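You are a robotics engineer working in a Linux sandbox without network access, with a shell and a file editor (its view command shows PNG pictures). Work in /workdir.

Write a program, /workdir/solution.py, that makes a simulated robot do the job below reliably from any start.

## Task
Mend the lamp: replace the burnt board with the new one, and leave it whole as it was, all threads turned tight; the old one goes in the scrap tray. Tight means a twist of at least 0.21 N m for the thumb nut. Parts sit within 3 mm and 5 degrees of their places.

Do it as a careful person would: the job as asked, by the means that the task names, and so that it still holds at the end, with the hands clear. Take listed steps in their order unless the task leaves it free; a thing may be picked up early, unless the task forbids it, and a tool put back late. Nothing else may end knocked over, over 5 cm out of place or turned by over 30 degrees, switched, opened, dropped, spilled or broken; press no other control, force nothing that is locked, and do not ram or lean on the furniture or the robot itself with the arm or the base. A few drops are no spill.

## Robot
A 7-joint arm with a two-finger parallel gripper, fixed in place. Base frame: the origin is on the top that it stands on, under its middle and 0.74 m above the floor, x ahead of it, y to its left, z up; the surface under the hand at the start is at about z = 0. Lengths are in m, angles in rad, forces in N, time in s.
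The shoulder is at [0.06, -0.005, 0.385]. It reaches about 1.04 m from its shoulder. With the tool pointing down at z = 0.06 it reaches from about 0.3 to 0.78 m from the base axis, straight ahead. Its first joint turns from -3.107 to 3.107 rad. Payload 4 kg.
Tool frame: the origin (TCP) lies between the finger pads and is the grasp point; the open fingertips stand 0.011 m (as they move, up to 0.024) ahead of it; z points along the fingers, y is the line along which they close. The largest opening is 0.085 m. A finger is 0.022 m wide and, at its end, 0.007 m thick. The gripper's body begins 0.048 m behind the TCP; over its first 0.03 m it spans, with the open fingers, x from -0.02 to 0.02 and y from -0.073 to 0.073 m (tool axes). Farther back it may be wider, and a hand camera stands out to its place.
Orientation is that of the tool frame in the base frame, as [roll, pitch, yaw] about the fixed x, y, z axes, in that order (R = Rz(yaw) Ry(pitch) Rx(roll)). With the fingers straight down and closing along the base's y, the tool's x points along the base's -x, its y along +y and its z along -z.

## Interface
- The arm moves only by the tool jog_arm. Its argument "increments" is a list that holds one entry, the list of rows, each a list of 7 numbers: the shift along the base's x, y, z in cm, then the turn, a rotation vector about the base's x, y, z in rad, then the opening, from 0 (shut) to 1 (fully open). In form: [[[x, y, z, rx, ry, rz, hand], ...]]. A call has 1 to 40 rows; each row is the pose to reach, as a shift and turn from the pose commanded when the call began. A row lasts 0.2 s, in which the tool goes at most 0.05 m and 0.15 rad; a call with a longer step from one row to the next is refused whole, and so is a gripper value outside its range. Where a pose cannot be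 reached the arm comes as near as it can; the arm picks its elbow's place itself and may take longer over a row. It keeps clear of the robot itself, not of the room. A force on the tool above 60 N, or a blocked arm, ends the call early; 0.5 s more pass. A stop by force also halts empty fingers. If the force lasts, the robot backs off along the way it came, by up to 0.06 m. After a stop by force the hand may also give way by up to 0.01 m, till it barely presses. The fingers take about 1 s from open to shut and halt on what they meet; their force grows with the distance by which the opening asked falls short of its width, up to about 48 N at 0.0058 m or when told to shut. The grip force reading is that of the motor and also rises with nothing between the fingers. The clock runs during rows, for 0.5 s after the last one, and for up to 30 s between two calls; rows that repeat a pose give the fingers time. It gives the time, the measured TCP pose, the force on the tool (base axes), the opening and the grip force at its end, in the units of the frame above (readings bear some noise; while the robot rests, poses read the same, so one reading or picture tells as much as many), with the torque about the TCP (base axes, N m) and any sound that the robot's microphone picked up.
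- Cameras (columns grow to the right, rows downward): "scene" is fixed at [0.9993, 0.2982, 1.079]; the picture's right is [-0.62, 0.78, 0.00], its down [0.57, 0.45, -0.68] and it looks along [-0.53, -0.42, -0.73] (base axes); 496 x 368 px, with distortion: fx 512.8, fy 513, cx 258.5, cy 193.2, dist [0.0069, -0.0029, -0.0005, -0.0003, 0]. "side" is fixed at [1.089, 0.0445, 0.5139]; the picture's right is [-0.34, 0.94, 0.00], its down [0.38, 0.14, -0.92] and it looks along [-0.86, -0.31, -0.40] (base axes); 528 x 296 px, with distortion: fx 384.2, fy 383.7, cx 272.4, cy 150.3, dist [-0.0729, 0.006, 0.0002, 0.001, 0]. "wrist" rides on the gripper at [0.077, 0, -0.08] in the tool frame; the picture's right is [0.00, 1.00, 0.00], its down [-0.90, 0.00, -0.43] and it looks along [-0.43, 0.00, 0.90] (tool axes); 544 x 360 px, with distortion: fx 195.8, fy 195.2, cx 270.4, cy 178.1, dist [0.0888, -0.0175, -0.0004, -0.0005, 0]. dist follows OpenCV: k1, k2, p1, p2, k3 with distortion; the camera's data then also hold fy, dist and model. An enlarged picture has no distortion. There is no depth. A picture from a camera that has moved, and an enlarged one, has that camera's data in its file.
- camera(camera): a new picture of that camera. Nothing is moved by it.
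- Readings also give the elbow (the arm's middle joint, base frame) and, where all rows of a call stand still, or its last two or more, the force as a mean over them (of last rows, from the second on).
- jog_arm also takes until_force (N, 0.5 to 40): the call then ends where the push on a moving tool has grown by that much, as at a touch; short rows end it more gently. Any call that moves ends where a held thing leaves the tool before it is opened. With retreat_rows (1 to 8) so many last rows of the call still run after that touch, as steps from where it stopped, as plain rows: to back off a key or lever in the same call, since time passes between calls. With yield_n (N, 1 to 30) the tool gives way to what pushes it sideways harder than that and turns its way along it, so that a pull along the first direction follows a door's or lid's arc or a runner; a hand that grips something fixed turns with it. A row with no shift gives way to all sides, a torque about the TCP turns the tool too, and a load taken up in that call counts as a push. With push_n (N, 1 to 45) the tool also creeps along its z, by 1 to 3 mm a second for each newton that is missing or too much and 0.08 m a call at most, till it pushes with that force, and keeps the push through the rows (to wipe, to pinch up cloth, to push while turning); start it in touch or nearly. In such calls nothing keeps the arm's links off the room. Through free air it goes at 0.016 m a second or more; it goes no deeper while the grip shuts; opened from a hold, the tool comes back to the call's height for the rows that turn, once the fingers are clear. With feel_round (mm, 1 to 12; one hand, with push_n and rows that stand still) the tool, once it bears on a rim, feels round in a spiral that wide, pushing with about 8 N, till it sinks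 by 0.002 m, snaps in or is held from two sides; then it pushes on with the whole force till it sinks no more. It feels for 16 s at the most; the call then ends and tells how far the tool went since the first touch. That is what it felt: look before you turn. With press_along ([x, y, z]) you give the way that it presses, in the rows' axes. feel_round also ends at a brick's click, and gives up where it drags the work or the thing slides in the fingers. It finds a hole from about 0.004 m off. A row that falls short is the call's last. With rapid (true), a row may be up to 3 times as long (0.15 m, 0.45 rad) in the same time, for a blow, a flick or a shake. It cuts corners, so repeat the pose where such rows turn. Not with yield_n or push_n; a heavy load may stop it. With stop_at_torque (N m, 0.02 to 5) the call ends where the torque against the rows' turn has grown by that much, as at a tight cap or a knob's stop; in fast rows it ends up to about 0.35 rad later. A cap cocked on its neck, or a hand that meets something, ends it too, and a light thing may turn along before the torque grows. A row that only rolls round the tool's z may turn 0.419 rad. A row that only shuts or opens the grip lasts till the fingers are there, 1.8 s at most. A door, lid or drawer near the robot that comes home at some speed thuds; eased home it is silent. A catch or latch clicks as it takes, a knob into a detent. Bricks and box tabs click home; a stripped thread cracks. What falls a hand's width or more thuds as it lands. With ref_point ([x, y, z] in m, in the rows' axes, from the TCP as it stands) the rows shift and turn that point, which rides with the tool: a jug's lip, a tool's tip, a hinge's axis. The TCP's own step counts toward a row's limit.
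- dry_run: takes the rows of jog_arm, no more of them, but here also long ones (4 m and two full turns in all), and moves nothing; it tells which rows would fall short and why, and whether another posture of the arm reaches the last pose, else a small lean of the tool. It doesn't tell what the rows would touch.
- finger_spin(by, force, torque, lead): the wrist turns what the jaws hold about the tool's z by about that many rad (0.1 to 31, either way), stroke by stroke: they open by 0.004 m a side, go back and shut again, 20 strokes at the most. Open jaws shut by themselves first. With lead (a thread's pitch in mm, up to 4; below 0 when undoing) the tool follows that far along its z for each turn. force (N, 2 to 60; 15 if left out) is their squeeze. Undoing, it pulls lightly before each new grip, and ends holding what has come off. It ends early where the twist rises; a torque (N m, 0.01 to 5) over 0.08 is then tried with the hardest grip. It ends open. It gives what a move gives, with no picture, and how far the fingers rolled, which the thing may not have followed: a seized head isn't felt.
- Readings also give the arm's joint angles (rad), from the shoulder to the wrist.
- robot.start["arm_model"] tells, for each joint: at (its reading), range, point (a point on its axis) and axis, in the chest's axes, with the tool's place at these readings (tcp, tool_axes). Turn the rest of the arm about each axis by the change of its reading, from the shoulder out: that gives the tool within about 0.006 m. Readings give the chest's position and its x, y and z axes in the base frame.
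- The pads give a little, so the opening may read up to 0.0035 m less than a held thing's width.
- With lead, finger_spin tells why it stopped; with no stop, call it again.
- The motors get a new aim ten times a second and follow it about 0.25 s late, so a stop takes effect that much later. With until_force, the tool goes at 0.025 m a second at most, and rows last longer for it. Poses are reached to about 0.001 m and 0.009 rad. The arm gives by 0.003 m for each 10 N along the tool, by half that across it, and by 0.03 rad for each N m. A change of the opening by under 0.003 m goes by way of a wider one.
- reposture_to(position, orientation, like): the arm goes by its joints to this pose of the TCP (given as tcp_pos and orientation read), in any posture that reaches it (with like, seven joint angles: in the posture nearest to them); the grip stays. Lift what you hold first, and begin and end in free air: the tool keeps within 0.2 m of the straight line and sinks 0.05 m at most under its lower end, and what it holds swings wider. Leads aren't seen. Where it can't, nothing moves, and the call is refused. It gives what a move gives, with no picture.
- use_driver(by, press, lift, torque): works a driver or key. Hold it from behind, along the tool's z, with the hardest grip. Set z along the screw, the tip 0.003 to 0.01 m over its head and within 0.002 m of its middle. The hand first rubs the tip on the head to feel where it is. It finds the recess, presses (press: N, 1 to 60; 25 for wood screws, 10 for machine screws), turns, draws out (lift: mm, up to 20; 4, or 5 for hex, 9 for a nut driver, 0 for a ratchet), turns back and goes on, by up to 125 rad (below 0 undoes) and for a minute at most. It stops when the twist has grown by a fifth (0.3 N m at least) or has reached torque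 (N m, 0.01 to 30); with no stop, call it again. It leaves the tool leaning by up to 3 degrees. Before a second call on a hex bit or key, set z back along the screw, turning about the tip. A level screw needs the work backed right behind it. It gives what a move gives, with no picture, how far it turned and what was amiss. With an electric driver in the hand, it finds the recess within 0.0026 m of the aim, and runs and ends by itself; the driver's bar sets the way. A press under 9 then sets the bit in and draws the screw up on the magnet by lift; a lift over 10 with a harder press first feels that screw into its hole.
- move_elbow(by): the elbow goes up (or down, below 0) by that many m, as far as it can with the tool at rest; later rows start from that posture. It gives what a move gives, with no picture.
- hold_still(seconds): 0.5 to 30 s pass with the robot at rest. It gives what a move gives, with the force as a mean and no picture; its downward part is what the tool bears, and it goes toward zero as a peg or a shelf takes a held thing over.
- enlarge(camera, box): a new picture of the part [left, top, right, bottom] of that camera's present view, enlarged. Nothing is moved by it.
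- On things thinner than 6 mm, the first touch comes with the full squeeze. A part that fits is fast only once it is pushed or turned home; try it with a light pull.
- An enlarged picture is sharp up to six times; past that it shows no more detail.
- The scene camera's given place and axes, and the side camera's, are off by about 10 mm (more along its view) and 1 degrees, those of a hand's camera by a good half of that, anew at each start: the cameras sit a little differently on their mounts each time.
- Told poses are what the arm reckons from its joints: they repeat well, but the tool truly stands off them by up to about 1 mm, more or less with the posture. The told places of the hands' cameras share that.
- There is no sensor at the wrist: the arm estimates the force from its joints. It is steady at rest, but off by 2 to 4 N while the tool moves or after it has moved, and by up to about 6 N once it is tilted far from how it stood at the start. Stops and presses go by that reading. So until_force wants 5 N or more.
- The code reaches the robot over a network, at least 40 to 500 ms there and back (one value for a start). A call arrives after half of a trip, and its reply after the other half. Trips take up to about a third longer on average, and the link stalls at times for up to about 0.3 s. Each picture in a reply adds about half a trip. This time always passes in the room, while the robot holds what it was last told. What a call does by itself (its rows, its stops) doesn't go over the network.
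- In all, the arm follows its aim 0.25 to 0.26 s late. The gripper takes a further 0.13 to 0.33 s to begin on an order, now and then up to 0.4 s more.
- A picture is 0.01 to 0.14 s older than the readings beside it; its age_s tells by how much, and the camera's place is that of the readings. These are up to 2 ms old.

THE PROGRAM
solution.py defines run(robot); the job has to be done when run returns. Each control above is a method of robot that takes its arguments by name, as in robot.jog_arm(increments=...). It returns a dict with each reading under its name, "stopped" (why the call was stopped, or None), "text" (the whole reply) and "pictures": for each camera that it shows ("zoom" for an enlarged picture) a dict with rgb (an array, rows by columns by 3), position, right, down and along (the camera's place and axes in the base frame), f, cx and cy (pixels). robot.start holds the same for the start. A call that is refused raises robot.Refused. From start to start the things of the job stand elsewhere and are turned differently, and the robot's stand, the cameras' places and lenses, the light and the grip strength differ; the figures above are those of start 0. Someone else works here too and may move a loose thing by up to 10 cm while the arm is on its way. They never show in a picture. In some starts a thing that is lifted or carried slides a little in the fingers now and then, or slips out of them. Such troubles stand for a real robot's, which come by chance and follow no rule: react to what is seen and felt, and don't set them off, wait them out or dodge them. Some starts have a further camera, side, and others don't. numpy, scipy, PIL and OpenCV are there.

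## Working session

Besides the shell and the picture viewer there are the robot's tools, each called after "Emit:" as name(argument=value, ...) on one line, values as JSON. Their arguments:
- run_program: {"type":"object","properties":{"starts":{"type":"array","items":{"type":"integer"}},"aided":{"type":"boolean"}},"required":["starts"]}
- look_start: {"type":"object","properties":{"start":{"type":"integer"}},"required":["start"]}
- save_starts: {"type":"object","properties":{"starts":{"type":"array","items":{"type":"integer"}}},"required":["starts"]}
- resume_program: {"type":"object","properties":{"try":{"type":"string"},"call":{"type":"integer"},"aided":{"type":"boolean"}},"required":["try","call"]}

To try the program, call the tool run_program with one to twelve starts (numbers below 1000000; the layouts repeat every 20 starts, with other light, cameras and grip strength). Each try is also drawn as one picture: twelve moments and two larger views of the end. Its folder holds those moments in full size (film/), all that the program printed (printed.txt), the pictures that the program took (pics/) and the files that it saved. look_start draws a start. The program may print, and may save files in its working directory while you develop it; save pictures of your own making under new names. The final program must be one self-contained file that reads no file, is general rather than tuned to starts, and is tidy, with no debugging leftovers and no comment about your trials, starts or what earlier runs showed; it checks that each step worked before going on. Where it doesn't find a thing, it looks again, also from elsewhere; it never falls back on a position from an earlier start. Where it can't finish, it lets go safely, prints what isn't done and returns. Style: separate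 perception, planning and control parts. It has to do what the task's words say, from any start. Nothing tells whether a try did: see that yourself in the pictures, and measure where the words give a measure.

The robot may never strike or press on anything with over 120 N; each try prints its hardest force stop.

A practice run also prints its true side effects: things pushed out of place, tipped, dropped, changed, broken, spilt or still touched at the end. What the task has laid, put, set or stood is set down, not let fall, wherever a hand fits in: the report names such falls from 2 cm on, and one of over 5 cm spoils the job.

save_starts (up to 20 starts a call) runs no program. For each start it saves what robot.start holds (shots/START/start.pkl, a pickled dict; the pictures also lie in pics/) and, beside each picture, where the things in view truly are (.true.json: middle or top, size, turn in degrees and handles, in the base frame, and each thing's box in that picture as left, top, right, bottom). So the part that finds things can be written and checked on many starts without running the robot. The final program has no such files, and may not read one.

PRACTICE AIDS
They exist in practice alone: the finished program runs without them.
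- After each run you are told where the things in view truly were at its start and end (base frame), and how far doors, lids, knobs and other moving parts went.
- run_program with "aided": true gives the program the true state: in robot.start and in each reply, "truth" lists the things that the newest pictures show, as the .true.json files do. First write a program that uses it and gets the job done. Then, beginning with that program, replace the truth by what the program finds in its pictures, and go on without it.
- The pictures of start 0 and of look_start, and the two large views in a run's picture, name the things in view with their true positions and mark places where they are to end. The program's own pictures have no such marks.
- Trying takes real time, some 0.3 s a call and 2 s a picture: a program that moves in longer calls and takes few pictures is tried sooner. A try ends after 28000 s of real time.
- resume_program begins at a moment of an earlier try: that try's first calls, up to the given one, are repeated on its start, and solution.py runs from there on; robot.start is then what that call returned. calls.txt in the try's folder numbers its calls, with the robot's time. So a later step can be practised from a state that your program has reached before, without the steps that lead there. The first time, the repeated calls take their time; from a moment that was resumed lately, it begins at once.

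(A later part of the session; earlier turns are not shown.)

Emit:
run_program(starts=[0], aided=true)

```text
start 0: the program ran to its end; ended at 5 s after 9 calls; force stops 0; side effects: none; picture: runs/002_start0/film.png
truly, at the start (base frame, m): board middle [0.49, -0.325, 0.009], turned 53.0 degrees; reflector middle [0.5, -0.187, 0.08], turned -180.0 degrees; lamp window middle [0.5, -0.187, 0.093], turned -180.0 degrees; amber shield middle [0.5, -0.187, 0.096], turned -180.0 degrees; thumb nut middle [0.585, -0.187, 0.113], turned -180.0 degrees; thumb nut middle [0.415, -0.187, 0.113], turned -180.0 degrees; burnt board middle [0.5, -0.187, 0.064], turned -180.0 degrees; scrap top [0.12, -0.24, 0.004], turned -180.0 degrees; lid middle [0.22, -0.05, 0.164], turned 173.0 degrees; full ink bottle middle [0.22, -0.05, 0.084], turned 173.0 degrees
truly, at the end (base frame, m): board middle [0.49, -0.325, 0.009], turned 53.0 degrees; reflector middle [0.5, -0.187, 0.08], turned -180.0 degrees; lamp window middle [0.5, -0.187, 0.093], turned -180.0 degrees; amber shield middle [0.5, -0.187, 0.096], turned -180.0 degrees; thumb nut middle [0.585, -0.187, 0.113], turned -180.0 degrees; thumb nut middle [0.415, -0.187, 0.113], turned -180.0 degrees; burnt board middle [0.5, -0.187, 0.064], turned -180.0 degrees; scrap top [0.12, -0.24, 0.004], turned -180.0 degrees; lid middle [0.22, -0.05, 0.164], turned 173.0 degrees; full ink bottle middle [0.22, -0.05, 0.084], turned 173.0 degrees; leaflet middle [0.376, -0.538, 0.133], turned 172.0 degrees
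ze': [0.42, 0.193, 0.265], 'yaw': 172.0, 'tilt': 0, 'foot_top_z': [0.0, 0.265]}], 'pictures': {}}
{'stopped': None, 'text': 't: 5.3\ntcp_pos: [0.5179, -0.1859, 0.2174]\norientation: [-3.142, 0.0, -3.14]\nforce: [-1.5, -0.2, 0.6]\nmean force: [-1.44, -0.2, 0.49]\nmoment: [0.02, -0.19, -0.08]\ngripper_width: 0.0852\ngrip_force: 0.1\njoint angles: [-0.058, 0.672, 0.532, 1.63, -0.4, 0.949, -2.412]\nelbow: [0.3239, -0.021, 0.712]\nchest position: [0.0002, -0.0001, 0.3849]\nchest axes: [[1.0, 0.0, 0.0], [0.0, 1.0, 0.0], [0.0, 0.0, 1.0]]', 't': 5.3, 'tcp_pos': [0.5179, -0.1859, 0.2174], 'orientation': [-3.142, 0.0, -3.14], 'force': [-1.5, -0.2, 0.6], 'mean force': [-1.44, -0.2, 0.49], 'moment': [0.02, -0.19, -0.08], 'gripper_width': 0.0852, 'grip_force': 0.1, 'joint angles': [-0.058, 0.672, 0.532, 1.63, -0.4, 0.949, -2.412], 'elbow': [0.3239, -0.021, 0.712], 'chest position': [0.0002, -0.0001, 0.3849], 'chest axes': [[1.0, 0.0, 0.0], [0.0, 1.0, 0.0], [0.0, 0.0, 1.0]], 'truth': [{'name': 'board', 'centre': [0.49, -0.325, 0.009], 'size': [0.13, 0.036, 0.018], 'yaw': 53.0, 'tilt': 0, 'foot_top_z': [0.0, 0.018]}, {'name': 'reflector', 'centre': [0.5, -0.187, 0.08], 'size': [0.196, 0.048, 0.014], 'yaw': -180.0, 'tilt': 0, 'foot_top_z': [0.073, 0.087]}, {'name': 'lamp window', 'centre': [0.5, -0.187, 0.093], 'size': [0.196, 0.048, 0.012], 'yaw': -180.0, 'tilt': 0, 'foot_top_z': [0.087, 0.099]}, {'name': 'amber shield', 'centre': [0.5, -0.187, 0.096], 'size': [0.21, 0.058, 0.014], 'yaw': -180.0, 'tilt': 0, 'foot_top_z': [0.089, 0.103]}, {'name': 'thumb nut', 'centre': [0.585, -0.187, 0.113], 'size': [0.028, 0.028, 0.02], 'yaw': -180.0, 'tilt': 0, 'foot_top_z': [0.103, 0.123]}, {'name': 'thumb nut', 'centre': [0.415, -0.187, 0.113], 'size': [0.028, 0.028, 0.02], 'yaw': -180.0, 'tilt':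 0, 'foot_top_z': [0.103, 0.123]}, {'name': 'burnt board', 'centre': [0.5, -0.187, 0.064], 'size': [0.13, 0.036, 0.018], 'yaw': -180.0, 'tilt': 0, 'foot_top_z': [0.055, 0.073]}, {'name': 'scrap', 'top': [0.12, -0.24, 0.004], 'size': [0.184, 0.104], 'yaw': -180.0}, {'name': 'lid', 'centre': [0.22, -0.05, 0.164], 'size': [0.038, 0.038, 0.016], 'yaw': 173.0, 'tilt': 0, 'foot_top_z': [0.156, 0.172]}, {'name': 'full ink bottle', 'centre': [0.22, -0.05, 0.084], 'size': [0.074, 0.074, 0.168], 'yaw': 173.0, 'tilt': 0, 'foot_top_z': [0.0, 0.168]}, {'name': 'leaflet', 'centre': [0.376, -0.538, 0.133], 'size': [0.42, 0.193, 0.265], 'yaw': 172.0, 'tilt': 0, 'foot_top_z': [0.0, 0.265]}], 'pictures': {}}
```

```bash
cd /workdir; ls -R runs/002_start0; cut -c1-700 runs/002_start0/printed.txt | grep -v "^\[{'name"; cat runs/002_start0/calls.txt | cut -c1-200
```

```text
runs/002_start0:
calls.txt
film
film.png
pics
printed.txt
solution.py

runs/002_start0/film:
00_0s.png
01_0s.png
02_0s.png
03_5s.png
04_5s.png
05_5s.png
06_5s.png
07_5s.png
08_5s.png
09_5s.png
10_5s.png
11_5s.png

runs/002_start0/pics:
000_scene.json
000_scene.png
000_side.json
000_side.png
000_wrist.json
000_wrist.png
001_zoom.json
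001_zoom.png
002_zoom.json
002_zoom.png
003_zoom.json
003_zoom.png
004_zoom.json
004_zoom.png
006_wrist.json
006_wrist.png
007_zoom.json
007_zoom.png
['Refused', 'start']
2.05 times; it has an f, cx and cy of its own
{'position': array([0.9993, 0.2982, 1.079 ]), 'right': array([-0.6204,  0.7843,  0.    ]), 'down': array([ 0.5745,  0.4544, -0.6807]), 'along': array([-0.5339, -0.4223, -0.7325]), 'f': 1051.9, 'cx': 459.9, 'cy': 272.8, 'age_s': 0.076, 'rgb': (369, 496, 3)}
{'position': array([1.089 , 0.0445, 0.5139]), 'right': array([-0.3404,  0.9403,  0.    ]), 'down': array([ 0.378 ,  0.1368, -0.9156]), 'along': array([-0.861 , -0.3116, -0.402 ]), 'f': 886.6, 'cx': 316.8, 'cy': -45.7, 'age_s': 0.073, 'rgb': (296, 528, 3)}
{'position': array([ 0.3517, -0.1676,  0.4762]), 'right': array([-3.e-04,  1.e+00, -2.e-04]), 'down': array([9.021e-01, 3.000e-04, 4.316e-01]), 'along': array([ 4.316e-01, -2.000e-04, -9.021e-01]), 'f': 589.9, 'cx': 389.3, 'cy': 232.3, 'age_s': 0.035, 'rgb': (358, 544, 3)}
t: 3.4
tcp_pos: [0.5181, -0.186, 0.217]
orientation: [-3.142, -0.002, -3.14]
force: [-1.5, -0.2, 0.8]
moment: [0.09, -0.14, -0.11]
gripper_width: 0.0852
grip_force: 0.1
joint angles: [-0.058, 0.675, 0.532, 1.627, -0.398, 0.953, -2.412]
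elbow: [0.3251, -0.0211, 0.711]
joints allow a turn about the tool's z of: [1.222, -6.283]
chest position: [0.0002, -0.0001, 0.3849]
chest axes: [[1.0, 0.0, 0.0], [0.0, 1.0, 0.0], [0.0, 0.0, 1.0]]
['stopped', 'text', 't', 'tcp_pos', 'orientation', 'force', 'moment', 'gripper_width', 'grip_force', 'joint angles', 'elbow', "joints allow a turn about the tool's z of", 'chest position', 'chest axes', 'truth', 'pictures'] []
taken
['stopped', 'text', 'taken', 'truth', 'pictures'] ['wrist']
{'position': array([ 0.4414, -0.1858,  0.296 ]), 'right': array([-4.e-04,  1.e+00, -1.e-04]), 'down': array([9.021e-01, 4.000e-04, 4.315e-01]), 'along': array([ 4.315e-01,  1.000e-04, -9.021e-01]), 'f': 278.3, 'cx': 272.4, 'cy': 189.6, 'age_s': 0.032, 'rgb': (358, 544, 3)}
{'stopped': None, 'text': 'would fall short: row 1, 2 (row 1: joint 4 at its end (1 is at the shoulder); short by 0.16 m and 0.0 rad; no clear posture reaches the last pose from here)', 'would fall short': 'row 1, 2 (row 1: joint 4 at its end (1 is at the shoulder); short by 0.16 m and 0.0 rad; no clear posture reaches the last pose from here)', 'truth': [{'name': 'board', 'centre': [0.49, -0.325, 0.009], 'size': [0.13, 0.036, 0.018], 'yaw': 53.0, 'tilt': 0, 'foot_top_z': [0.0, 0.018]}, {'name': 'reflector', 'centre': [0.5, -0.187, 0.08], 'size': [0.196, 0.048, 0.014], 'yaw': -180.0, 'tilt': 0, 'foot_top_z': [0.073, 0.087]}, {'name': 'lamp window', 'centre': [0.5, -0.187, 0.093], 'size': [0.
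{'stopped': None, 'text': 't: 5.3\ntcp_pos: [0.5179, -0.1859, 0.2174]\norientation: [-3.142, 0.0, -3.14]\nforce: [-1.5, -0.2, 0.6]\nmean force: [-1.44, -0.2, 0.49]\nmoment: [0.02, -0.19, -0.08]\ngripper_width: 0.0852\ngrip_force: 0.1\njoint angles: [-0.058, 0.672, 0.532, 1.63, -0.4, 0.949, -2.412]\nelbow: [0.3239, -0.021, 0.712]\nchest position: [0.0002, -0.0001, 0.3849]\nchest axes: [[1.0, 0.0, 0.0], [0.0, 1.0, 0.0], [0.0, 0.0, 1.0]]', 't': 5.3, 'tcp_pos': [0.5179, -0.1859, 0.2174], 'orientation': [-3.142, 0.0, -3.14], 'force': [-1.5, -0.2, 0.6], 'mean force': [-1.44, -0.2, 0.49], 'moment': [0.02, -0.19, -0.08], 'gripper_width': 0.0852, 'grip_force': 0.1, 'joint angles': [-0.058, 0.672, 0.5
1 0.1 s enlarge
2 0.4 s enlarge
3 0.6 s enlarge
4 0.9 s enlarge
5 3.4 s jog_arm
6 3.6 s camera
7 3.9 s enlarge
8 4.1 s dry_run
9 5.3 s hold_still
```

View /workdir/runs/002_start0/pics/001_zoom.png

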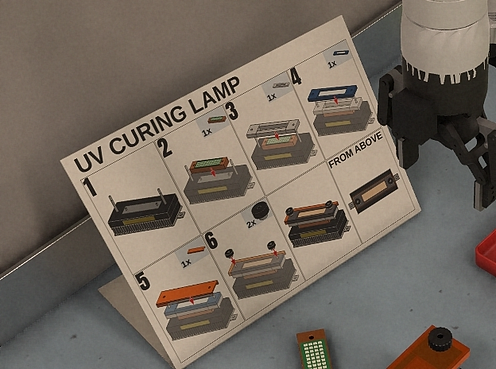

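View /workdir/runs/002_start0/pics/003_zoom.png

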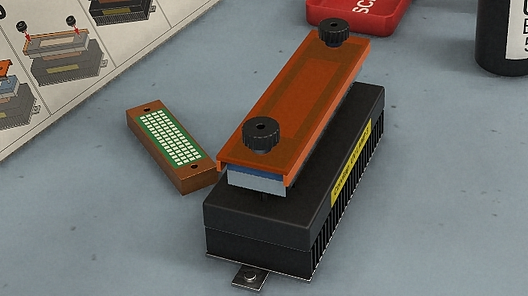

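View /workdir/runs/002_start0/pics/006_wrist.png

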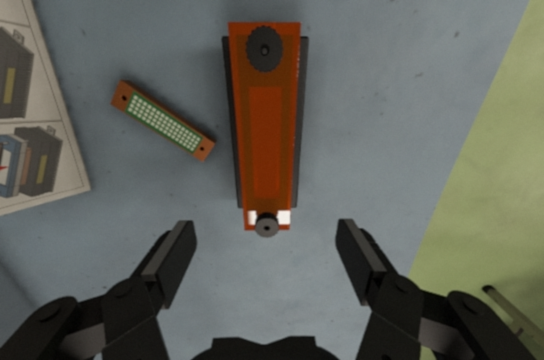

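View /workdir/runs/002_start0/film.png

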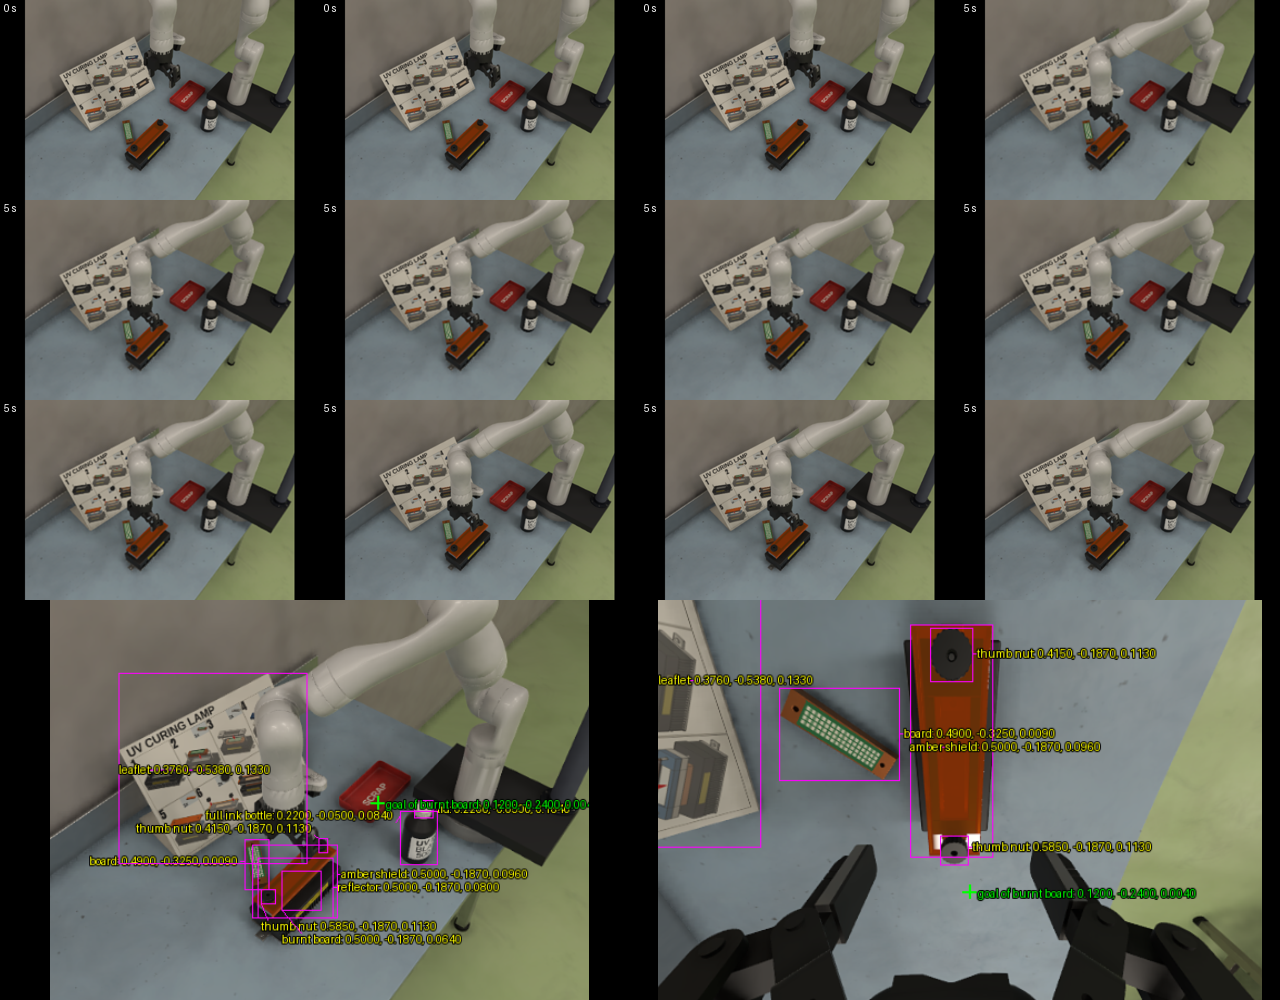

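```bash
cd /workdir; cat > solution.py <<'EOF'
import numpy as np, os, sys

def run(robot):
    for c in [(95,165),(135,150),(160,130),(198,110),(130,205),(165,193),(188,173),(218,158)]:
        pass
    # leaflet panels from the side camera
    for (x,y) in [(95,152),(132,135),(160,122),(186,112),(128,205),(158,182),(183,163),(207,147)]:
        robot.enlarge(camera='side', box=[x-32,y-24,x+32,y+24])
    robot.enlarge(camera='side', box=[215,215,300,296])
    robot.enlarge(camera='side', box=[225,210,285,255])
    robot.enlarge(camera='side', box=[185,205,245,260])
    robot.enlarge(camera='scene', box=[180,250,240,315])
EOF
```

```text
(no output)
```

Emit:
run_program(starts=[0])

```text
start 0: the program ran to its end; ended at 3 s after 12 calls; force stops 0; side effects: none; picture: runs/003_start0/film.png
truly, at the start (base frame, m): board middle [0.49, -0.325, 0.009], turned 53.0 degrees; reflector middle [0.5, -0.187, 0.08], turned -180.0 degrees; lamp window middle [0.5, -0.187, 0.093], turned -180.0 degrees; amber shield middle [0.5, -0.187, 0.096], turned -180.0 degrees; thumb nut middle [0.585, -0.187, 0.113], turned -180.0 degrees; thumb nut middle [0.415, -0.187, 0.113], turned -180.0 degrees; burnt board middle [0.5, -0.187, 0.064], turned -180.0 degrees; scrap top [0.12, -0.24, 0.004], turned -180.0 degrees; lid middle [0.22, -0.05, 0.164], turned 173.0 degrees; full ink bottle middle [0.22, -0.05, 0.084], turned 173.0 degrees
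truly, at the end (base frame, m): board middle [0.49, -0.325, 0.009], turned 53.0 degrees; reflector middle [0.5, -0.187, 0.08], turned -180.0 degrees; lamp window middle [0.5, -0.187, 0.093], turned -180.0 degrees; amber shield middle [0.5, -0.187, 0.096], turned -180.0 degrees; thumb nut middle [0.585, -0.187, 0.113], turned -180.0 degrees; thumb nut middle [0.415, -0.187, 0.113], turned -180.0 degrees; burnt board middle [0.5, -0.187, 0.064], turned -180.0 degrees; scrap top [0.12, -0.24, 0.004], turned -180.0 degrees; lid middle [0.22, -0.05, 0.164], turned 173.0 degrees; full ink bottle middle [0.22, -0.05, 0.084], turned 173.0 degrees
```

```bash
cd /workdir; cat > mont.py <<'EOF'
import sys,cv2,numpy as np
def mont(files,out,cols=3,size=None):
    ims=[cv2.imread(f) if isinstance(f,str) else f for f in files]
    if size is None: size=(ims[0].shape[1],ims[0].shape[0])
    o=[]
    for f,i in zip(files,ims):
        s=min(size[0]/i.shape[1],size[1]/i.shape[0])
        j=cv2.resize(i,(int(i.shape[1]*s),int(i.shape[0]*s)),interpolation=cv2.INTER_AREA if s<1 else cv2.INTER_CUBIC)
        c=np.zeros((size[1],size[0],3),np.uint8); c[:j.shape[0],:j.shape[1]]=j
        if isinstance(f,str): cv2.putText(c,f.split('/')[-1][:-4],(3,12),0,0.4,(0,255,255),1)
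        o.append(c)
    while len(o)%cols: o.append(o[0]*0)
    cv2.imwrite(out,np.vstack([np.hstack(o[i:i+cols]) for i in range(0,len(o),cols)]))
if __name__=='__main__':
    mont(sys.argv[3:],sys.argv[1],int(sys.argv[2]))
EOF
python3 mont.py tmp/m.png 3 runs/003_start0/pics/*zoom.png
```

```text
(no output)
```

View /workdir/tmp/m.png

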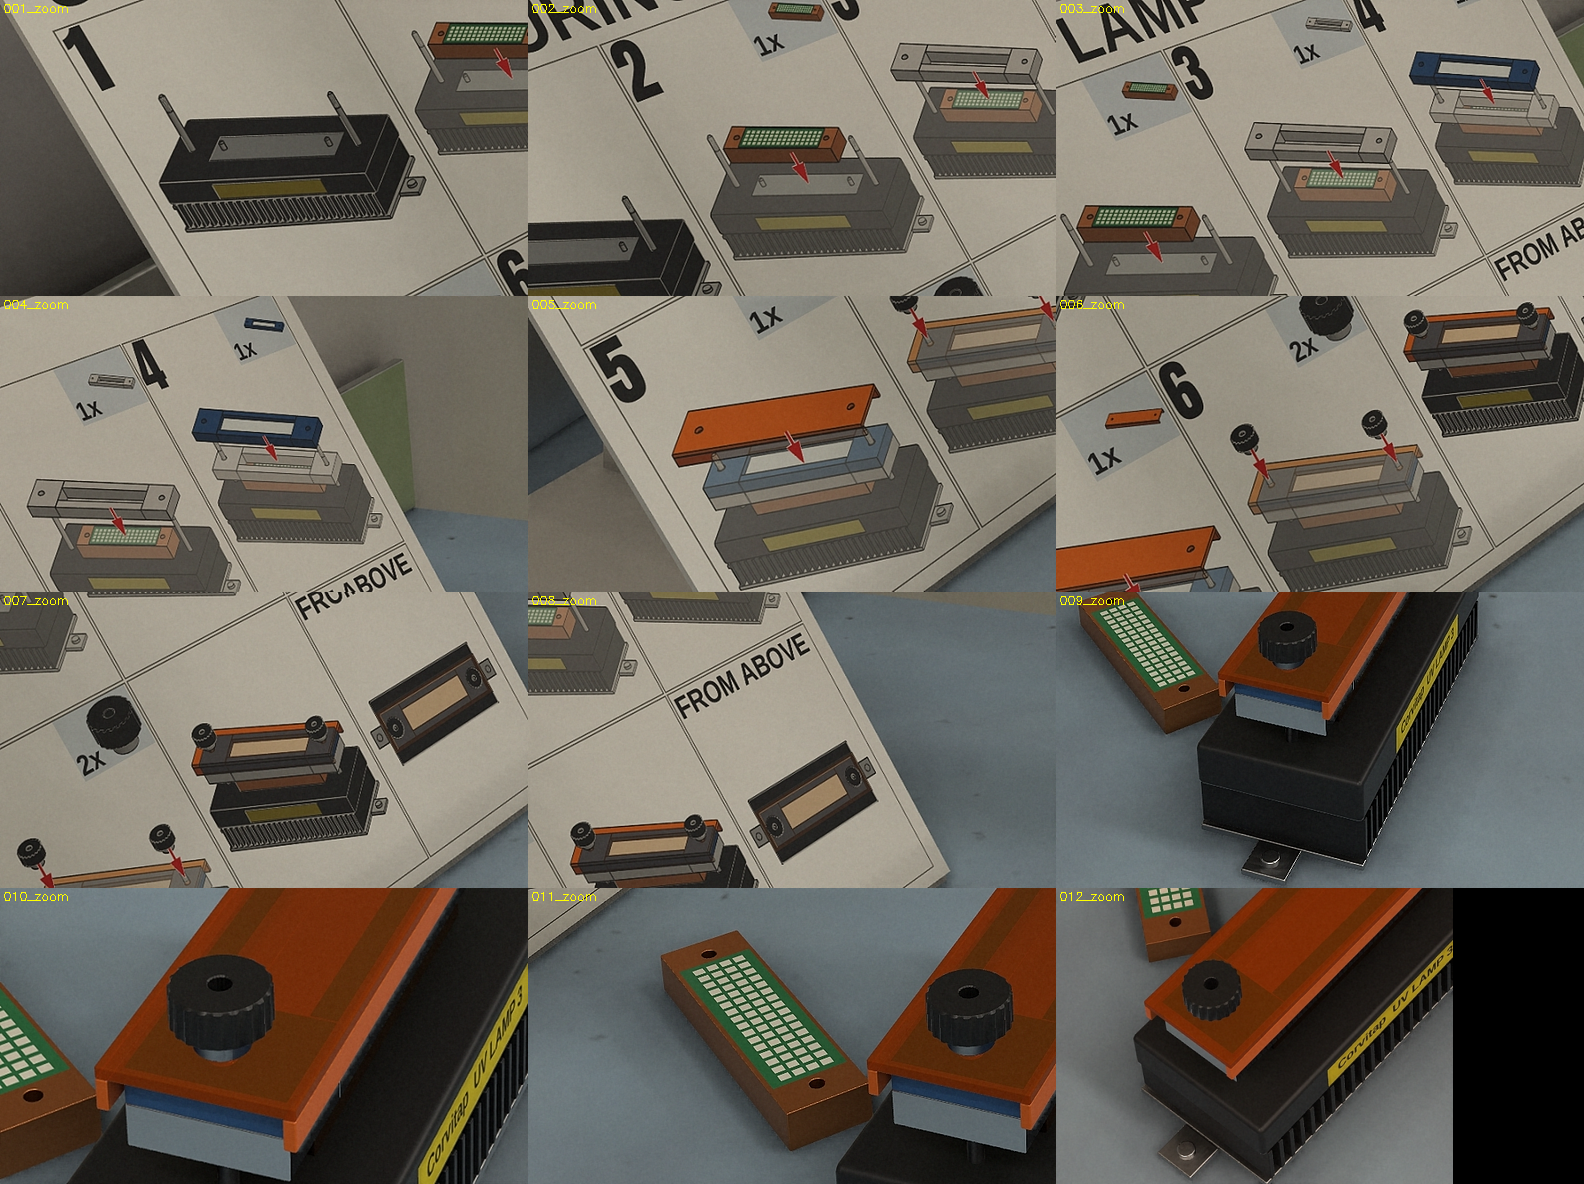

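```bash
cd /workdir
cat > xlib.py <<'EOF'
import numpy as np, cv2
from scipy.spatial.transform import Rotation as Rot
np.set_printoptions(precision=4, suppress=True, linewidth=200)
def Rz(a): return Rot.from_rotvec([0,0,a]).as_matrix()
def Ry(a): return Rot.from_rotvec([0,a,0]).as_matrix()
def Rx(a): return Rot.from_rotvec([a,0,0]).as_matrix()
DOWN=np.diag([-1.,1,-1])
def down(yaw,tilt=0): return Rz(yaw)@Ry(-tilt)@DOWN
class Arm:
    def __init__(s,robot):
        s.robot=robot; s.take(robot.start); s.grip=min(1,robot.start['gripper_width']/0.085); s.truth=robot.start.get('truth')
    def take(s,r):
        s.r=r
        if 'truth' in r: s.truth=r['truth']
        if 'tcp_pos' in r:
            s.p=np.array(r['tcp_pos']); s.R=Rot.from_euler('xyz',r['orientation']).as_matrix(); s.q=np.array(r['joint angles'])
        return r
    def show(s,tag=''):
        r=s.r
        extra=[l for l in r['text'].split('\n') if l.split(':')[0] not in ('t','tcp_pos','orientation','force','moment','gripper_width','grip_force','joint angles','elbow','chest position','chest axes',"joints allow a turn about the tool's z of")]
        print(tag,'t',r['t'],'p',r['tcp_pos'],'o',r['orientation'],'F',r['force'],'M',r['moment'],'w',r['gripper_width'],'g',r['grip_force'],'q',r['joint angles'],'stop',r['stopped'],extra)
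    def rows(s,p,R,step=0.04,rstep=0.13,grip=None,hold=0):
        d=np.array(p)-s.p; w=Rot.from_matrix(R@s.R.T).as_rotvec()
        n=int(max(1,np.ceil(np.linalg.norm(d)/step),np.ceil(np.linalg.norm(w)/rstep)))
        g=s.grip if grip is None else grip
        rows=[[*(100*d*k/n),*(w*k/n),g] for k in range(1,n+1)]
        return [[float(x) for x in r] for r in rows+[rows[-1]]*hold]
    def move(s,p,R=None,step=0.04,grip=None,hold=0,**kw):
        if R is None: R=s.R
        if grip is not None: s.grip=grip
        return s.take(s.robot.jog_arm(increments=[s.rows(p,R,step,hold=hold)],**kw))
    def goto(s,p,R=None,step=0.04,grip=None):
        if R is None: R=s.R
        s.move(p,R,step,grip,hold=1)
        return s.move(p,R,step,hold=1)
    def shift(s,d,n=1,hold=0,**kw):
        rows=[[*(100*np.array(d)*k/n),0,0,0,s.grip] for k in range(1,n+1)]
        rows=[[float(x) for x in r] for r in rows+[rows[-1]]*hold]
        return s.take(s.robot.jog_arm(increments=[rows],**kw))
    def hand(s,g,hold=1):
        s.grip=g
        return s.take(s.robot.jog_arm(increments=[[[0,0,0,0,0,0,g]]*(1+hold)]))
    def pic(s,c='wrist'):
        r=s.take(s.robot.camera(camera=c)); return r['pictures'][c]
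    def zoom(s,c,box):
        r=s.take(s.robot.enlarge(camera=c,box=[int(b) for b in box])); return r['pictures']['zoom']
    def zoom_at(s,c,P,half=30):
        cam=s.robot.start['pictures'][c]
        d=np.array(P)-cam['position']; u=cam['cx']+cam['f']*d@cam['right']/(d@cam['along']); v=cam['cy']+cam['f']*d@cam['down']/(d@cam['along'])
        h,w=cam['rgb'].shape[:2]
        return s.zoom(c,[max(0,u-half*1.4),max(0,v-half),min(w,u+half*1.4),min(h,v+half)])
    def things(s,name): return [t for t in s.truth if t['name']==name]
    def tell(s,*names):
        for t in s.truth or []:
            if not names or t['name'] in names: print('    ',t['name'],t.get('centre'),t['yaw'],t.get('tilt'),{k:v for k,v in t.items() if k not in ('name','centre','yaw','tilt','size','foot_top_z','box')})
EOF
cat > solution.py <<'EOF'
import sys; sys.path.insert(0,'/workdir')
from xlib import *
def run(robot):
    a=Arm(robot)
    n=np.array([0.585,-0.187,0.113])
    a.goto(n+[0,0,0.06],down(0),grip=0.55); a.show('above')
    a.pic()
    a.goto([n[0],n[1],0.1295],down(0),step=0.02); a.show('at')
    a.pic(); a.zoom_at('side',n)
    a.hand(0.0); a.show('shut')
    a.pic(); a.zoom_at('side',n)
    for i in range(3):
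        a.take(robot.finger_spin(by=-6.28,force=30,lead=-1.0)); a.show('spin'); a.pic(); a.zoom_at('side',n); a.tell('thumb nut')
EOF
```

```text
(no output)
```

Emit:
run_program(starts=[0], aided=true)

```text
start 0: the program ran to its end; ended at 115 s after 19 calls; force stops 0; side effects: none; picture: runs/004_start0/film.png
truly, at the start (base frame, m): board middle [0.49, -0.325, 0.009], turned 53.0 degrees; reflector middle [0.5, -0.187, 0.08], turned -180.0 degrees; lamp window middle [0.5, -0.187, 0.093], turned -180.0 degrees; amber shield middle [0.5, -0.187, 0.096], turned -180.0 degrees; thumb nut middle [0.585, -0.187, 0.113], turned -180.0 degrees; thumb nut middle [0.415, -0.187, 0.113], turned -180.0 degrees; burnt board middle [0.5, -0.187, 0.064], turned -180.0 degrees; scrap top [0.12, -0.24, 0.004], turned -180.0 degrees; lid middle [0.22, -0.05, 0.164], turned 173.0 degrees; full ink bottle middle [0.22, -0.05, 0.084], turned 173.0 degrees
truly, at the end (base frame, m): board middle [0.49, -0.325, 0.009], turned 53.0 degrees; reflector middle [0.5, -0.187, 0.08], turned -180.0 degrees; lamp window middle [0.5, -0.187, 0.093], turned -180.0 degrees; amber shield middle [0.5, -0.187, 0.096], turned -180.0 degrees; thumb nut middle [0.585, -0.187, 0.116], turned 164.0 degrees; thumb nut middle [0.415, -0.187, 0.113], turned -180.0 degrees; burnt board middle [0.5, -0.187, 0.064], turned -180.0 degrees; scrap top [0.12, -0.24, 0.004], turned -180.0 degrees; lid middle [0.22, -0.05, 0.164], turned 173.0 degrees; full ink bottle middle [0.22, -0.05, 0.084], turned 173.0 degrees; leaflet middle [0.376, -0.538, 0.133], turned 172.0 degrees
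above t 3.3 p [0.585, -0.1867, 0.1731] o [-3.142, 0.0, -3.142] F [-0.1, 0.2, -0.4] M [-0.07, -0.03, -0.07] w 0.0472 g 0.1 q [-0.07, 0.853, 0.503, 1.419, -0.452, 0.984, -2.463] stop None []
at t 6.1 p [0.5849, -0.1873, 0.1297] o [-3.142, 0.0, -3.142] F [-0.4, -0.4, -0.8] M [0.07, -0.07, 0.06] w 0.0472 g 0.0 q [-0.082, 0.92, 0.478, 1.442, -0.489, 0.899, -2.436] stop None []
shut t 8.6 p [0.5849, -0.1869, 0.1297] o [3.14, 0.0, -3.142] F [-0.6, 1.5, -0.6] M [0.06, -0.03, 0.03] w 0.028 g 48.3 q [-0.082, 0.92, 0.478, 1.442, -0.489, 0.899, -2.436] stop None ['mean force: [-0.4, 0.52, -0.79]']
spin t 45.8 p [0.5847, -0.1868, 0.1303] o [3.141, -0.002, -0.003] F [-0.9, 0.2, 0.3] M [-0.05, -0.14, 0.0] w 0.0416 g 0.1 q [-0.461, 0.897, -0.209, 1.424, 0.22, 0.841, 0.178] stop None ['mean force: [-0.92, 0.11, 0.29]', 'fingers rolled: -6.283', 'strokes: 4']
     thumb nut [0.585, -0.187, 0.114] 164.0 0 {}
     thumb nut [0.415, -0.187, 0.113] -180.0 0 {}
spin t 75.4 p [0.585, -0.1868, 0.1312] o [-3.142, -0.002, 3.131] F [0.1, -0.9, -0.7] M [0.04, 0.06, -0.04] w 0.0408 g 0.1 q [-0.77, 1.073, -0.859, 1.403, 0.866, 1.063, 2.876] stop None ['mean force: [0.05, -0.96, -0.45]', 'fingers rolled: -6.283', 'strokes: 3']
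     thumb nut [0.585, -0.187, 0.115] 164.0 0 {}
     thumb nut [0.415, -0.187, 0.113] -180.0 0 {}
spin t 114.5 p [0.5852, -0.1867, 0.1324] o [-3.14, 0.002, 3.129] F [-1.2, -1.2, -1.2] M [0.23, -0.05, -0.1] w 0.0408 g 0.0 q [-0.749, 1.049, -0.808, 1.408, 0.82, 1.035, 2.899] stop None ['mean force: [-1.28, -1.12, -1.37]', 'fingers rolled: -6.283', 'strokes: 3']
     thumb nut [0.585, -0.187, 0.116] 164.0 0 {}
     thumb nut [0.415, -0.187, 0.113] -180.0 0 {}
```

```bash
cd /workdir; python3 mont.py tmp/m.png 3 $(ls runs/004_start0/pics/*.png | grep -v 000_ | head -9); cat runs/004_start0/calls.txt | tail -4
cat > solution.py <<'EOF'
import sys; sys.path.insert(0,'/workdir')
from xlib import *
def run(robot):
    a=Arm(robot)
    n=np.array([0.585,-0.187,0.113])
    a.take(robot.finger_spin(by=-31,force=30,lead=-1.0)); a.show('spin'); print(a.r['text']); a.pic(); a.zoom('side',[215,195,285,255]); a.tell('thumb nut')
EOF
```

```text
16 75.8 s enlarge
17 114.5 s finger_spin
18 114.7 s camera
19 115.0 s enlarge
```

View /workdir/tmp/m.png

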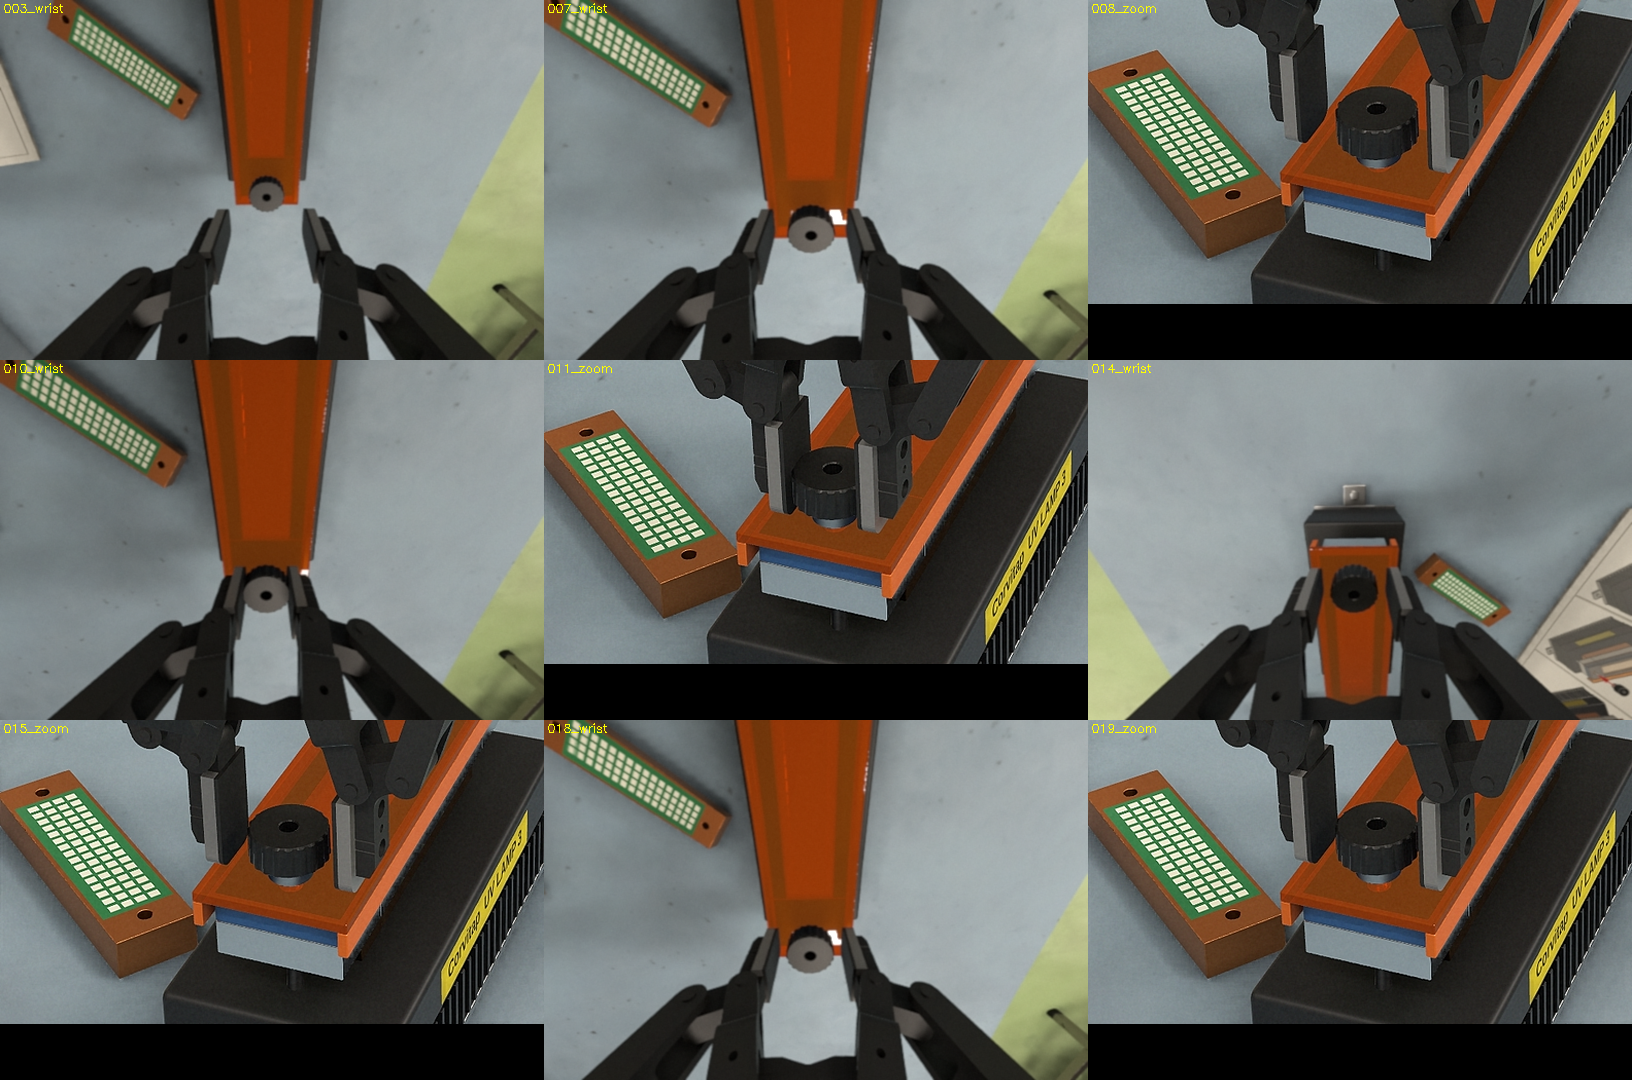

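Emit:
resume_program(try="004_start0", call=17, aided=true)

```text
start 0: the program ran to its end; ended at 187 s after 3 calls; force stops 0; side effects: none; picture: runs/005_start0/film.png
truly, at the start (base frame, m): board middle [0.49, -0.325, 0.009], turned 53.0 degrees; reflector middle [0.5, -0.187, 0.08], turned -180.0 degrees; lamp window middle [0.5, -0.187, 0.093], turned -180.0 degrees; amber shield middle [0.5, -0.187, 0.096], turned -180.0 degrees; thumb nut middle [0.585, -0.187, 0.113], turned -180.0 degrees; thumb nut middle [0.415, -0.187, 0.113], turned -180.0 degrees; burnt board middle [0.5, -0.187, 0.064], turned -180.0 degrees; scrap top [0.12, -0.24, 0.004], turned -180.0 degrees; lid middle [0.22, -0.05, 0.164], turned 173.0 degrees; full ink bottle middle [0.22, -0.05, 0.084], turned 173.0 degrees
truly, at the end (base frame, m): board middle [0.49, -0.325, 0.009], turned 53.0 degrees; reflector middle [0.5, -0.187, 0.08], turned -180.0 degrees; lamp window middle [0.5, -0.187, 0.093], turned -180.0 degrees; amber shield middle [0.5, -0.187, 0.096], turned -180.0 degrees; thumb nut middle [0.585, -0.187, 0.118], turned 164.0 degrees; thumb nut middle [0.415, -0.187, 0.113], turned -180.0 degrees; burnt board middle [0.5, -0.187, 0.064], turned -180.0 degrees; scrap top [0.12, -0.24, 0.004], turned -180.0 degrees; lid middle [0.22, -0.05, 0.164], turned 173.0 degrees; full ink bottle middle [0.22, -0.05, 0.084], turned 173.0 degrees; leaflet middle [0.376, -0.538, 0.133], turned 172.0 degrees
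spin t 186.2 p [0.585, -0.187, 0.1346] o [3.129, 0.005, 3.129] F [-1.0, 0.4, -0.4] M [-0.1, -0.04, -0.04] w 0.0408 g 0.1 q [-0.749, 1.037, -0.784, 1.407, 0.778, 1.019, 2.932] stop None ['mean force: [-0.97, 0.42, -0.44]', 'fingers rolled: -12.566', 'strokes: 5']
t: 186.2
tcp_pos: [0.585, -0.187, 0.1346]
orientation: [3.129, 0.005, 3.129]
force: [-1.0, 0.4, -0.4]
mean force: [-0.97, 0.42, -0.44]
moment: [-0.1, -0.04, -0.04]
gripper_width: 0.0408
grip_force: 0.1
joint angles: [-0.749, 1.037, -0.784, 1.407, 0.778, 1.019, 2.932]
elbow: [0.3192, -0.2501, 0.603]
chest position: [0.0002, -0.0001, 0.3849]
chest axes: [[1.0, 0.0, 0.0], [0.0, 1.0, 0.0], [0.0, 0.0, 1.0]]
fingers rolled: -12.566
strokes: 5
     thumb nut [0.585, -0.187, 0.118] 164.0 0 {}
     thumb nut [0.415, -0.187, 0.113] -180.0 0 {}
```

```bash
cd /workdir; cat runs/005_start0/calls.txt | tail -4
cat > solution.py <<'EOF'
import sys; sys.path.insert(0,'/workdir')
from xlib import *
def run(robot):
    a=Arm(robot)
    for i in range(6):
        a.take(robot.finger_spin(by=-31,force=30,lead=-1.0)); a.show('spin'); a.pic(); a.zoom('side',[215,195,285,255]); a.tell('thumb nut')
        if a.r.get('grip_force',0)>5 or a.r is None: break
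        r=robot.hold_still(seconds=0.5)
        if r['grip_force']>3: break
EOF
```

```text
17 114.5 s finger_spin
18 186.2 s finger_spin
19 186.4 s camera
20 186.7 s enlarge
```

Emit:
resume_program(try="005_start0", call=18, aided=true)

```text
start 0: the program ran to its end; ended at 240 s after 4 calls; force stops 0; side effects: uv nut0 is still touched; picture: runs/006_start0/film.png
truly, at the start (base frame, m): board middle [0.49, -0.325, 0.009], turned 53.0 degrees; reflector middle [0.5, -0.187, 0.08], turned -180.0 degrees; lamp window middle [0.5, -0.187, 0.093], turned -180.0 degrees; amber shield middle [0.5, -0.187, 0.096], turned -180.0 degrees; thumb nut middle [0.585, -0.187, 0.113], turned -180.0 degrees; thumb nut middle [0.415, -0.187, 0.113], turned -180.0 degrees; burnt board middle [0.5, -0.187, 0.064], turned -180.0 degrees; scrap top [0.12, -0.24, 0.004], turned -180.0 degrees; lid middle [0.22, -0.05, 0.164], turned 173.0 degrees; full ink bottle middle [0.22, -0.05, 0.084], turned 173.0 degrees
truly, at the end (base frame, m): board middle [0.49, -0.325, 0.009], turned 53.0 degrees; reflector middle [0.5, -0.187, 0.08], turned -180.0 degrees; lamp window middle [0.5, -0.187, 0.093], turned -180.0 degrees; amber shield middle [0.5, -0.187, 0.096], turned -180.0 degrees; thumb nut middle [0.584, -0.187, 0.125], turned -26.0 degrees; thumb nut middle [0.415, -0.187, 0.113], turned -180.0 degrees; burnt board middle [0.5, -0.187, 0.064], turned -180.0 degrees; scrap top [0.12, -0.24, 0.004], turned -180.0 degrees; lid middle [0.22, -0.05, 0.164], turned 173.0 degrees; full ink bottle middle [0.22, -0.05, 0.084], turned 173.0 degrees; leaflet middle [0.376, -0.538, 0.133], turned 172.0 degrees
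spin t 238.5 p [0.5842, -0.1868, 0.1419] o [3.136, -0.003, 2.951] F [-0.8, 1.0, -2.1] M [-0.19, -0.07, -0.15] w 0.0268 g 47.9 q [-0.723, 1.007, -0.737, 1.401, 0.726, 1.018, 2.784] stop it has come off its thread and is still held ['fingers rolled: -9.25', 'strokes: 4', 'stopped: it has come off its thread and is still held']
     thumb nut [0.584, -0.187, 0.124] -26.0 1 {}
     thumb nut [0.415, -0.187, 0.113] -180.0 0 {}
```

```bash
cd /workdir; cat runs/006_start0/calls.txt | tail -4
cat > solution.py <<'EOF'
import sys; sys.path.insert(0,'/workdir')
from xlib import *
def run(robot):
    a=Arm(robot); a.grip=0
    S=lambda: a.zoom('side',[200,185,310,275])
    a.shift([0,0,0.03],3); a.show('lift'); a.pic(); S(); a.tell('thumb nut')
    a.goto([0.66,-0.27,0.17],down(0)); a.pic()
    a.goto([0.66,-0.27,0.035],down(0)); a.show('low'); a.pic()
    a.shift([0,0,-0.015],8,until_force=5); a.show('touch'); a.tell('thumb nut')
    a.hand(0.5); a.show('open'); a.pic(); a.tell('thumb nut')
    a.shift([0,0,0.15],5); a.pic(); a.tell('thumb nut')
    n=np.array([0.415,-0.187,0.113])
    a.goto(n+[0,0,0.06],down(0),grip=0.55); a.pic()
    a.goto([n[0],n[1],0.1295],down(0),step=0.02); a.show('at')
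    for i in range(6):
        a.take(robot.finger_spin(by=-31,force=30,lead=-1.0)); a.show('spin'); a.tell('thumb nut')
        if a.r['stopped']: break
    a.grip=0
    a.shift([0,0,0.03],3); a.show('lift'); a.pic(); S(); a.tell('thumb nut')
    a.goto([0.66,-0.36,0.17],down(0)); a.pic()
    a.goto([0.66,-0.36,0.035],down(0)); a.show('low'); a.pic()
    a.shift([0,0,-0.015],8,until_force=5); a.show('touch'); a.tell('thumb nut')
    a.hand(0.5); a.show('open'); a.pic(); a.tell('thumb nut')
    a.shift([0,0,0.15],5); a.pic(); a.tell('thumb nut')
    a.goto([0.5,-0.187,0.2],down(0),grip=1); a.pic(); S()
EOF
```

```text
19 238.5 s finger_spin
20 238.7 s camera
21 239.0 s enlarge
22 240.2 s hold_still
```

Emit:
resume_program(try="006_start0", call=19, aided=true)

```text
start 0: the program ran to its end; ended at 306 s after 38 calls; force stops 0; side effects: none; picture: runs/007_start0/film.png
truly, at the start (base frame, m): board middle [0.49, -0.325, 0.009], turned 53.0 degrees; reflector middle [0.5, -0.187, 0.08], turned -180.0 degrees; lamp window middle [0.5, -0.187, 0.093], turned -180.0 degrees; amber shield middle [0.5, -0.187, 0.096], turned -180.0 degrees; thumb nut middle [0.585, -0.187, 0.113], turned -180.0 degrees; thumb nut middle [0.415, -0.187, 0.113], turned -180.0 degrees; burnt board middle [0.5, -0.187, 0.064], turned -180.0 degrees; scrap top [0.12, -0.24, 0.004], turned -180.0 degrees; lid middle [0.22, -0.05, 0.164], turned 173.0 degrees; full ink bottle middle [0.22, -0.05, 0.084], turned 173.0 degrees
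truly, at the end (base frame, m): board middle [0.49, -0.325, 0.009], turned 53.0 degrees; reflector middle [0.5, -0.187, 0.08], turned 180.0 degrees; lamp window middle [0.5, -0.187, 0.093], turned 180.0 degrees; amber shield middle [0.5, -0.187, 0.096], turned 180.0 degrees; thumb nut middle [0.66, -0.269, 0.01], turned -15.0 degrees; thumb nut middle [0.415, -0.187, 0.113], turned -126.0 degrees; burnt board middle [0.5, -0.187, 0.064], turned 180.0 degrees; scrap top [0.12, -0.24, 0.004], turned -180.0 degrees; lid middle [0.22, -0.05, 0.164], turned 173.0 degrees; full ink bottle middle [0.22, -0.05, 0.084], turned 173.0 degrees; leaflet middle [0.376, -0.538, 0.133], turned 172.0 degrees; scrap tray middle [0.12, -0.24, 0.015], turned -180.0 degrees
{}
open t 250.9 p [0.6606, -0.2695, 0.0274] o [3.14, -0.005, -3.138] F [-0.6, 0.6, 1.3] M [-0.09, -0.13, -0.02] w 0.0428 g 0.0 q [-0.778, 1.6, -1.396, 0.887, 1.48, 1.422, 3.042] stop None ['mean force: [-0.59, 0.5, 1.57]']
     thumb nut [0.66, -0.269, 0.01] -15.0 0 {}
     thumb nut [0.415, -0.187, 0.113] -180.0 0 {}
     thumb nut [0.66, -0.269, 0.01] -15.0 0 {}
     thumb nut [0.415, -0.187, 0.113] -180.0 0 {}
at t 259.1 p [0.4148, -0.1872, 0.1303] o [-3.137, 0.002, -3.14] F [0.1, -0.9, 0.1] M [0.22, -0.03, -0.06] w 0.0468 g 0.0 q [-1.246, 1.408, -1.552, 1.983, 1.433, 1.491, 2.414] stop None []
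spin t 286.8 p [0.3918, -0.1954, 0.1275] o [3.126, 0.013, 0.519] F [-0.4, 1.3, -0.1] M [-0.11, 0.0, -0.13] w 0.0 g 38.0 q [-1.229, 1.047, -1.161, 2.044, 1.241, 1.019, -0.094] stop the grip shut on nothing ['mean force: [-0.42, 1.37, -0.14]', 'fingers rolled: -0.367', 'strokes: 1', 'stopped: the grip shut on nothing']
     thumb nut [0.66, -0.269, 0.01] -15.0 0 {}
     thumb nut [0.415, -0.187, 0.113] 166.0 0 {}
lift t 287.8 p [0.3915, -0.1951, 0.1331] o [3.126, 0.014, 0.518] F [-1.1, 2.8, -1.5] M [-0.5, -0.03, 0.02] w 0.0 g 37.4 q [-1.229, 1.031, -1.164, 2.042, 1.22, 1.021, -0.082] stop stopped in row 2: the held thing left the tool; the commanded pose is now the measured one ['stopped in row 2: the held thing left the tool; the commanded pose is now the measured one']
     thumb nut [0.66, -0.269, 0.01] -15.0 0 {}
     thumb nut [0.415, -0.187, 0.113] 166.0 0 {}
low t 296.2 p [0.6409, -0.35, 0.1592] o [-3.138, 0.007, 2.969] F [-1.6, 2.7, -0.6] M [-0.41, -0.14, -0.12] w 0.0 g 37.7 q [-0.843, 1.497, -1.679, 0.75, 1.602, 1.691, 3.06] stop None ['out of reach, approached as far as the arm can: row 1 (row 1: joint 7 at its end (1 is at the shoulder); short by 0.028 m and 0.035 rad)']
touch t 298.7 p [0.641, -0.3505, 0.1435] o [-3.138, 0.007, 2.969] F [0.4, 1.6, 0.0] M [-0.19, 0.02, -0.06] w 0.0 g 37.8 q [-0.848, 1.517, -1.663, 0.763, 1.604, 1.669, 3.053] stop None []
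     thumb nut [0.66, -0.269, 0.01] -15.0 0 {}
     thumb nut [0.415, -0.187, 0.113] -126.0 0 {}
open t 300.6 p [0.641, -0.3503, 0.1434] o [-3.14, 0.007, 2.969] F [0.4, 1.6, 0.1] M [-0.21, 0.1, -0.03] w 0.0428 g 0.1 q [-0.848, 1.517, -1.663, 0.763, 1.604, 1.669, 3.053] stop None ['mean force: [0.38, 1.62, 0.16]']
     thumb nut [0.66, -0.269, 0.01] -15.0 0 {}
     thumb nut [0.415, -0.187, 0.113] -126.0 0 {}
     thumb nut [0.66, -0.269, 0.01] -15.0 0 {}
     thumb nut [0.415, -0.187, 0.113] -126.0 0 {}
```

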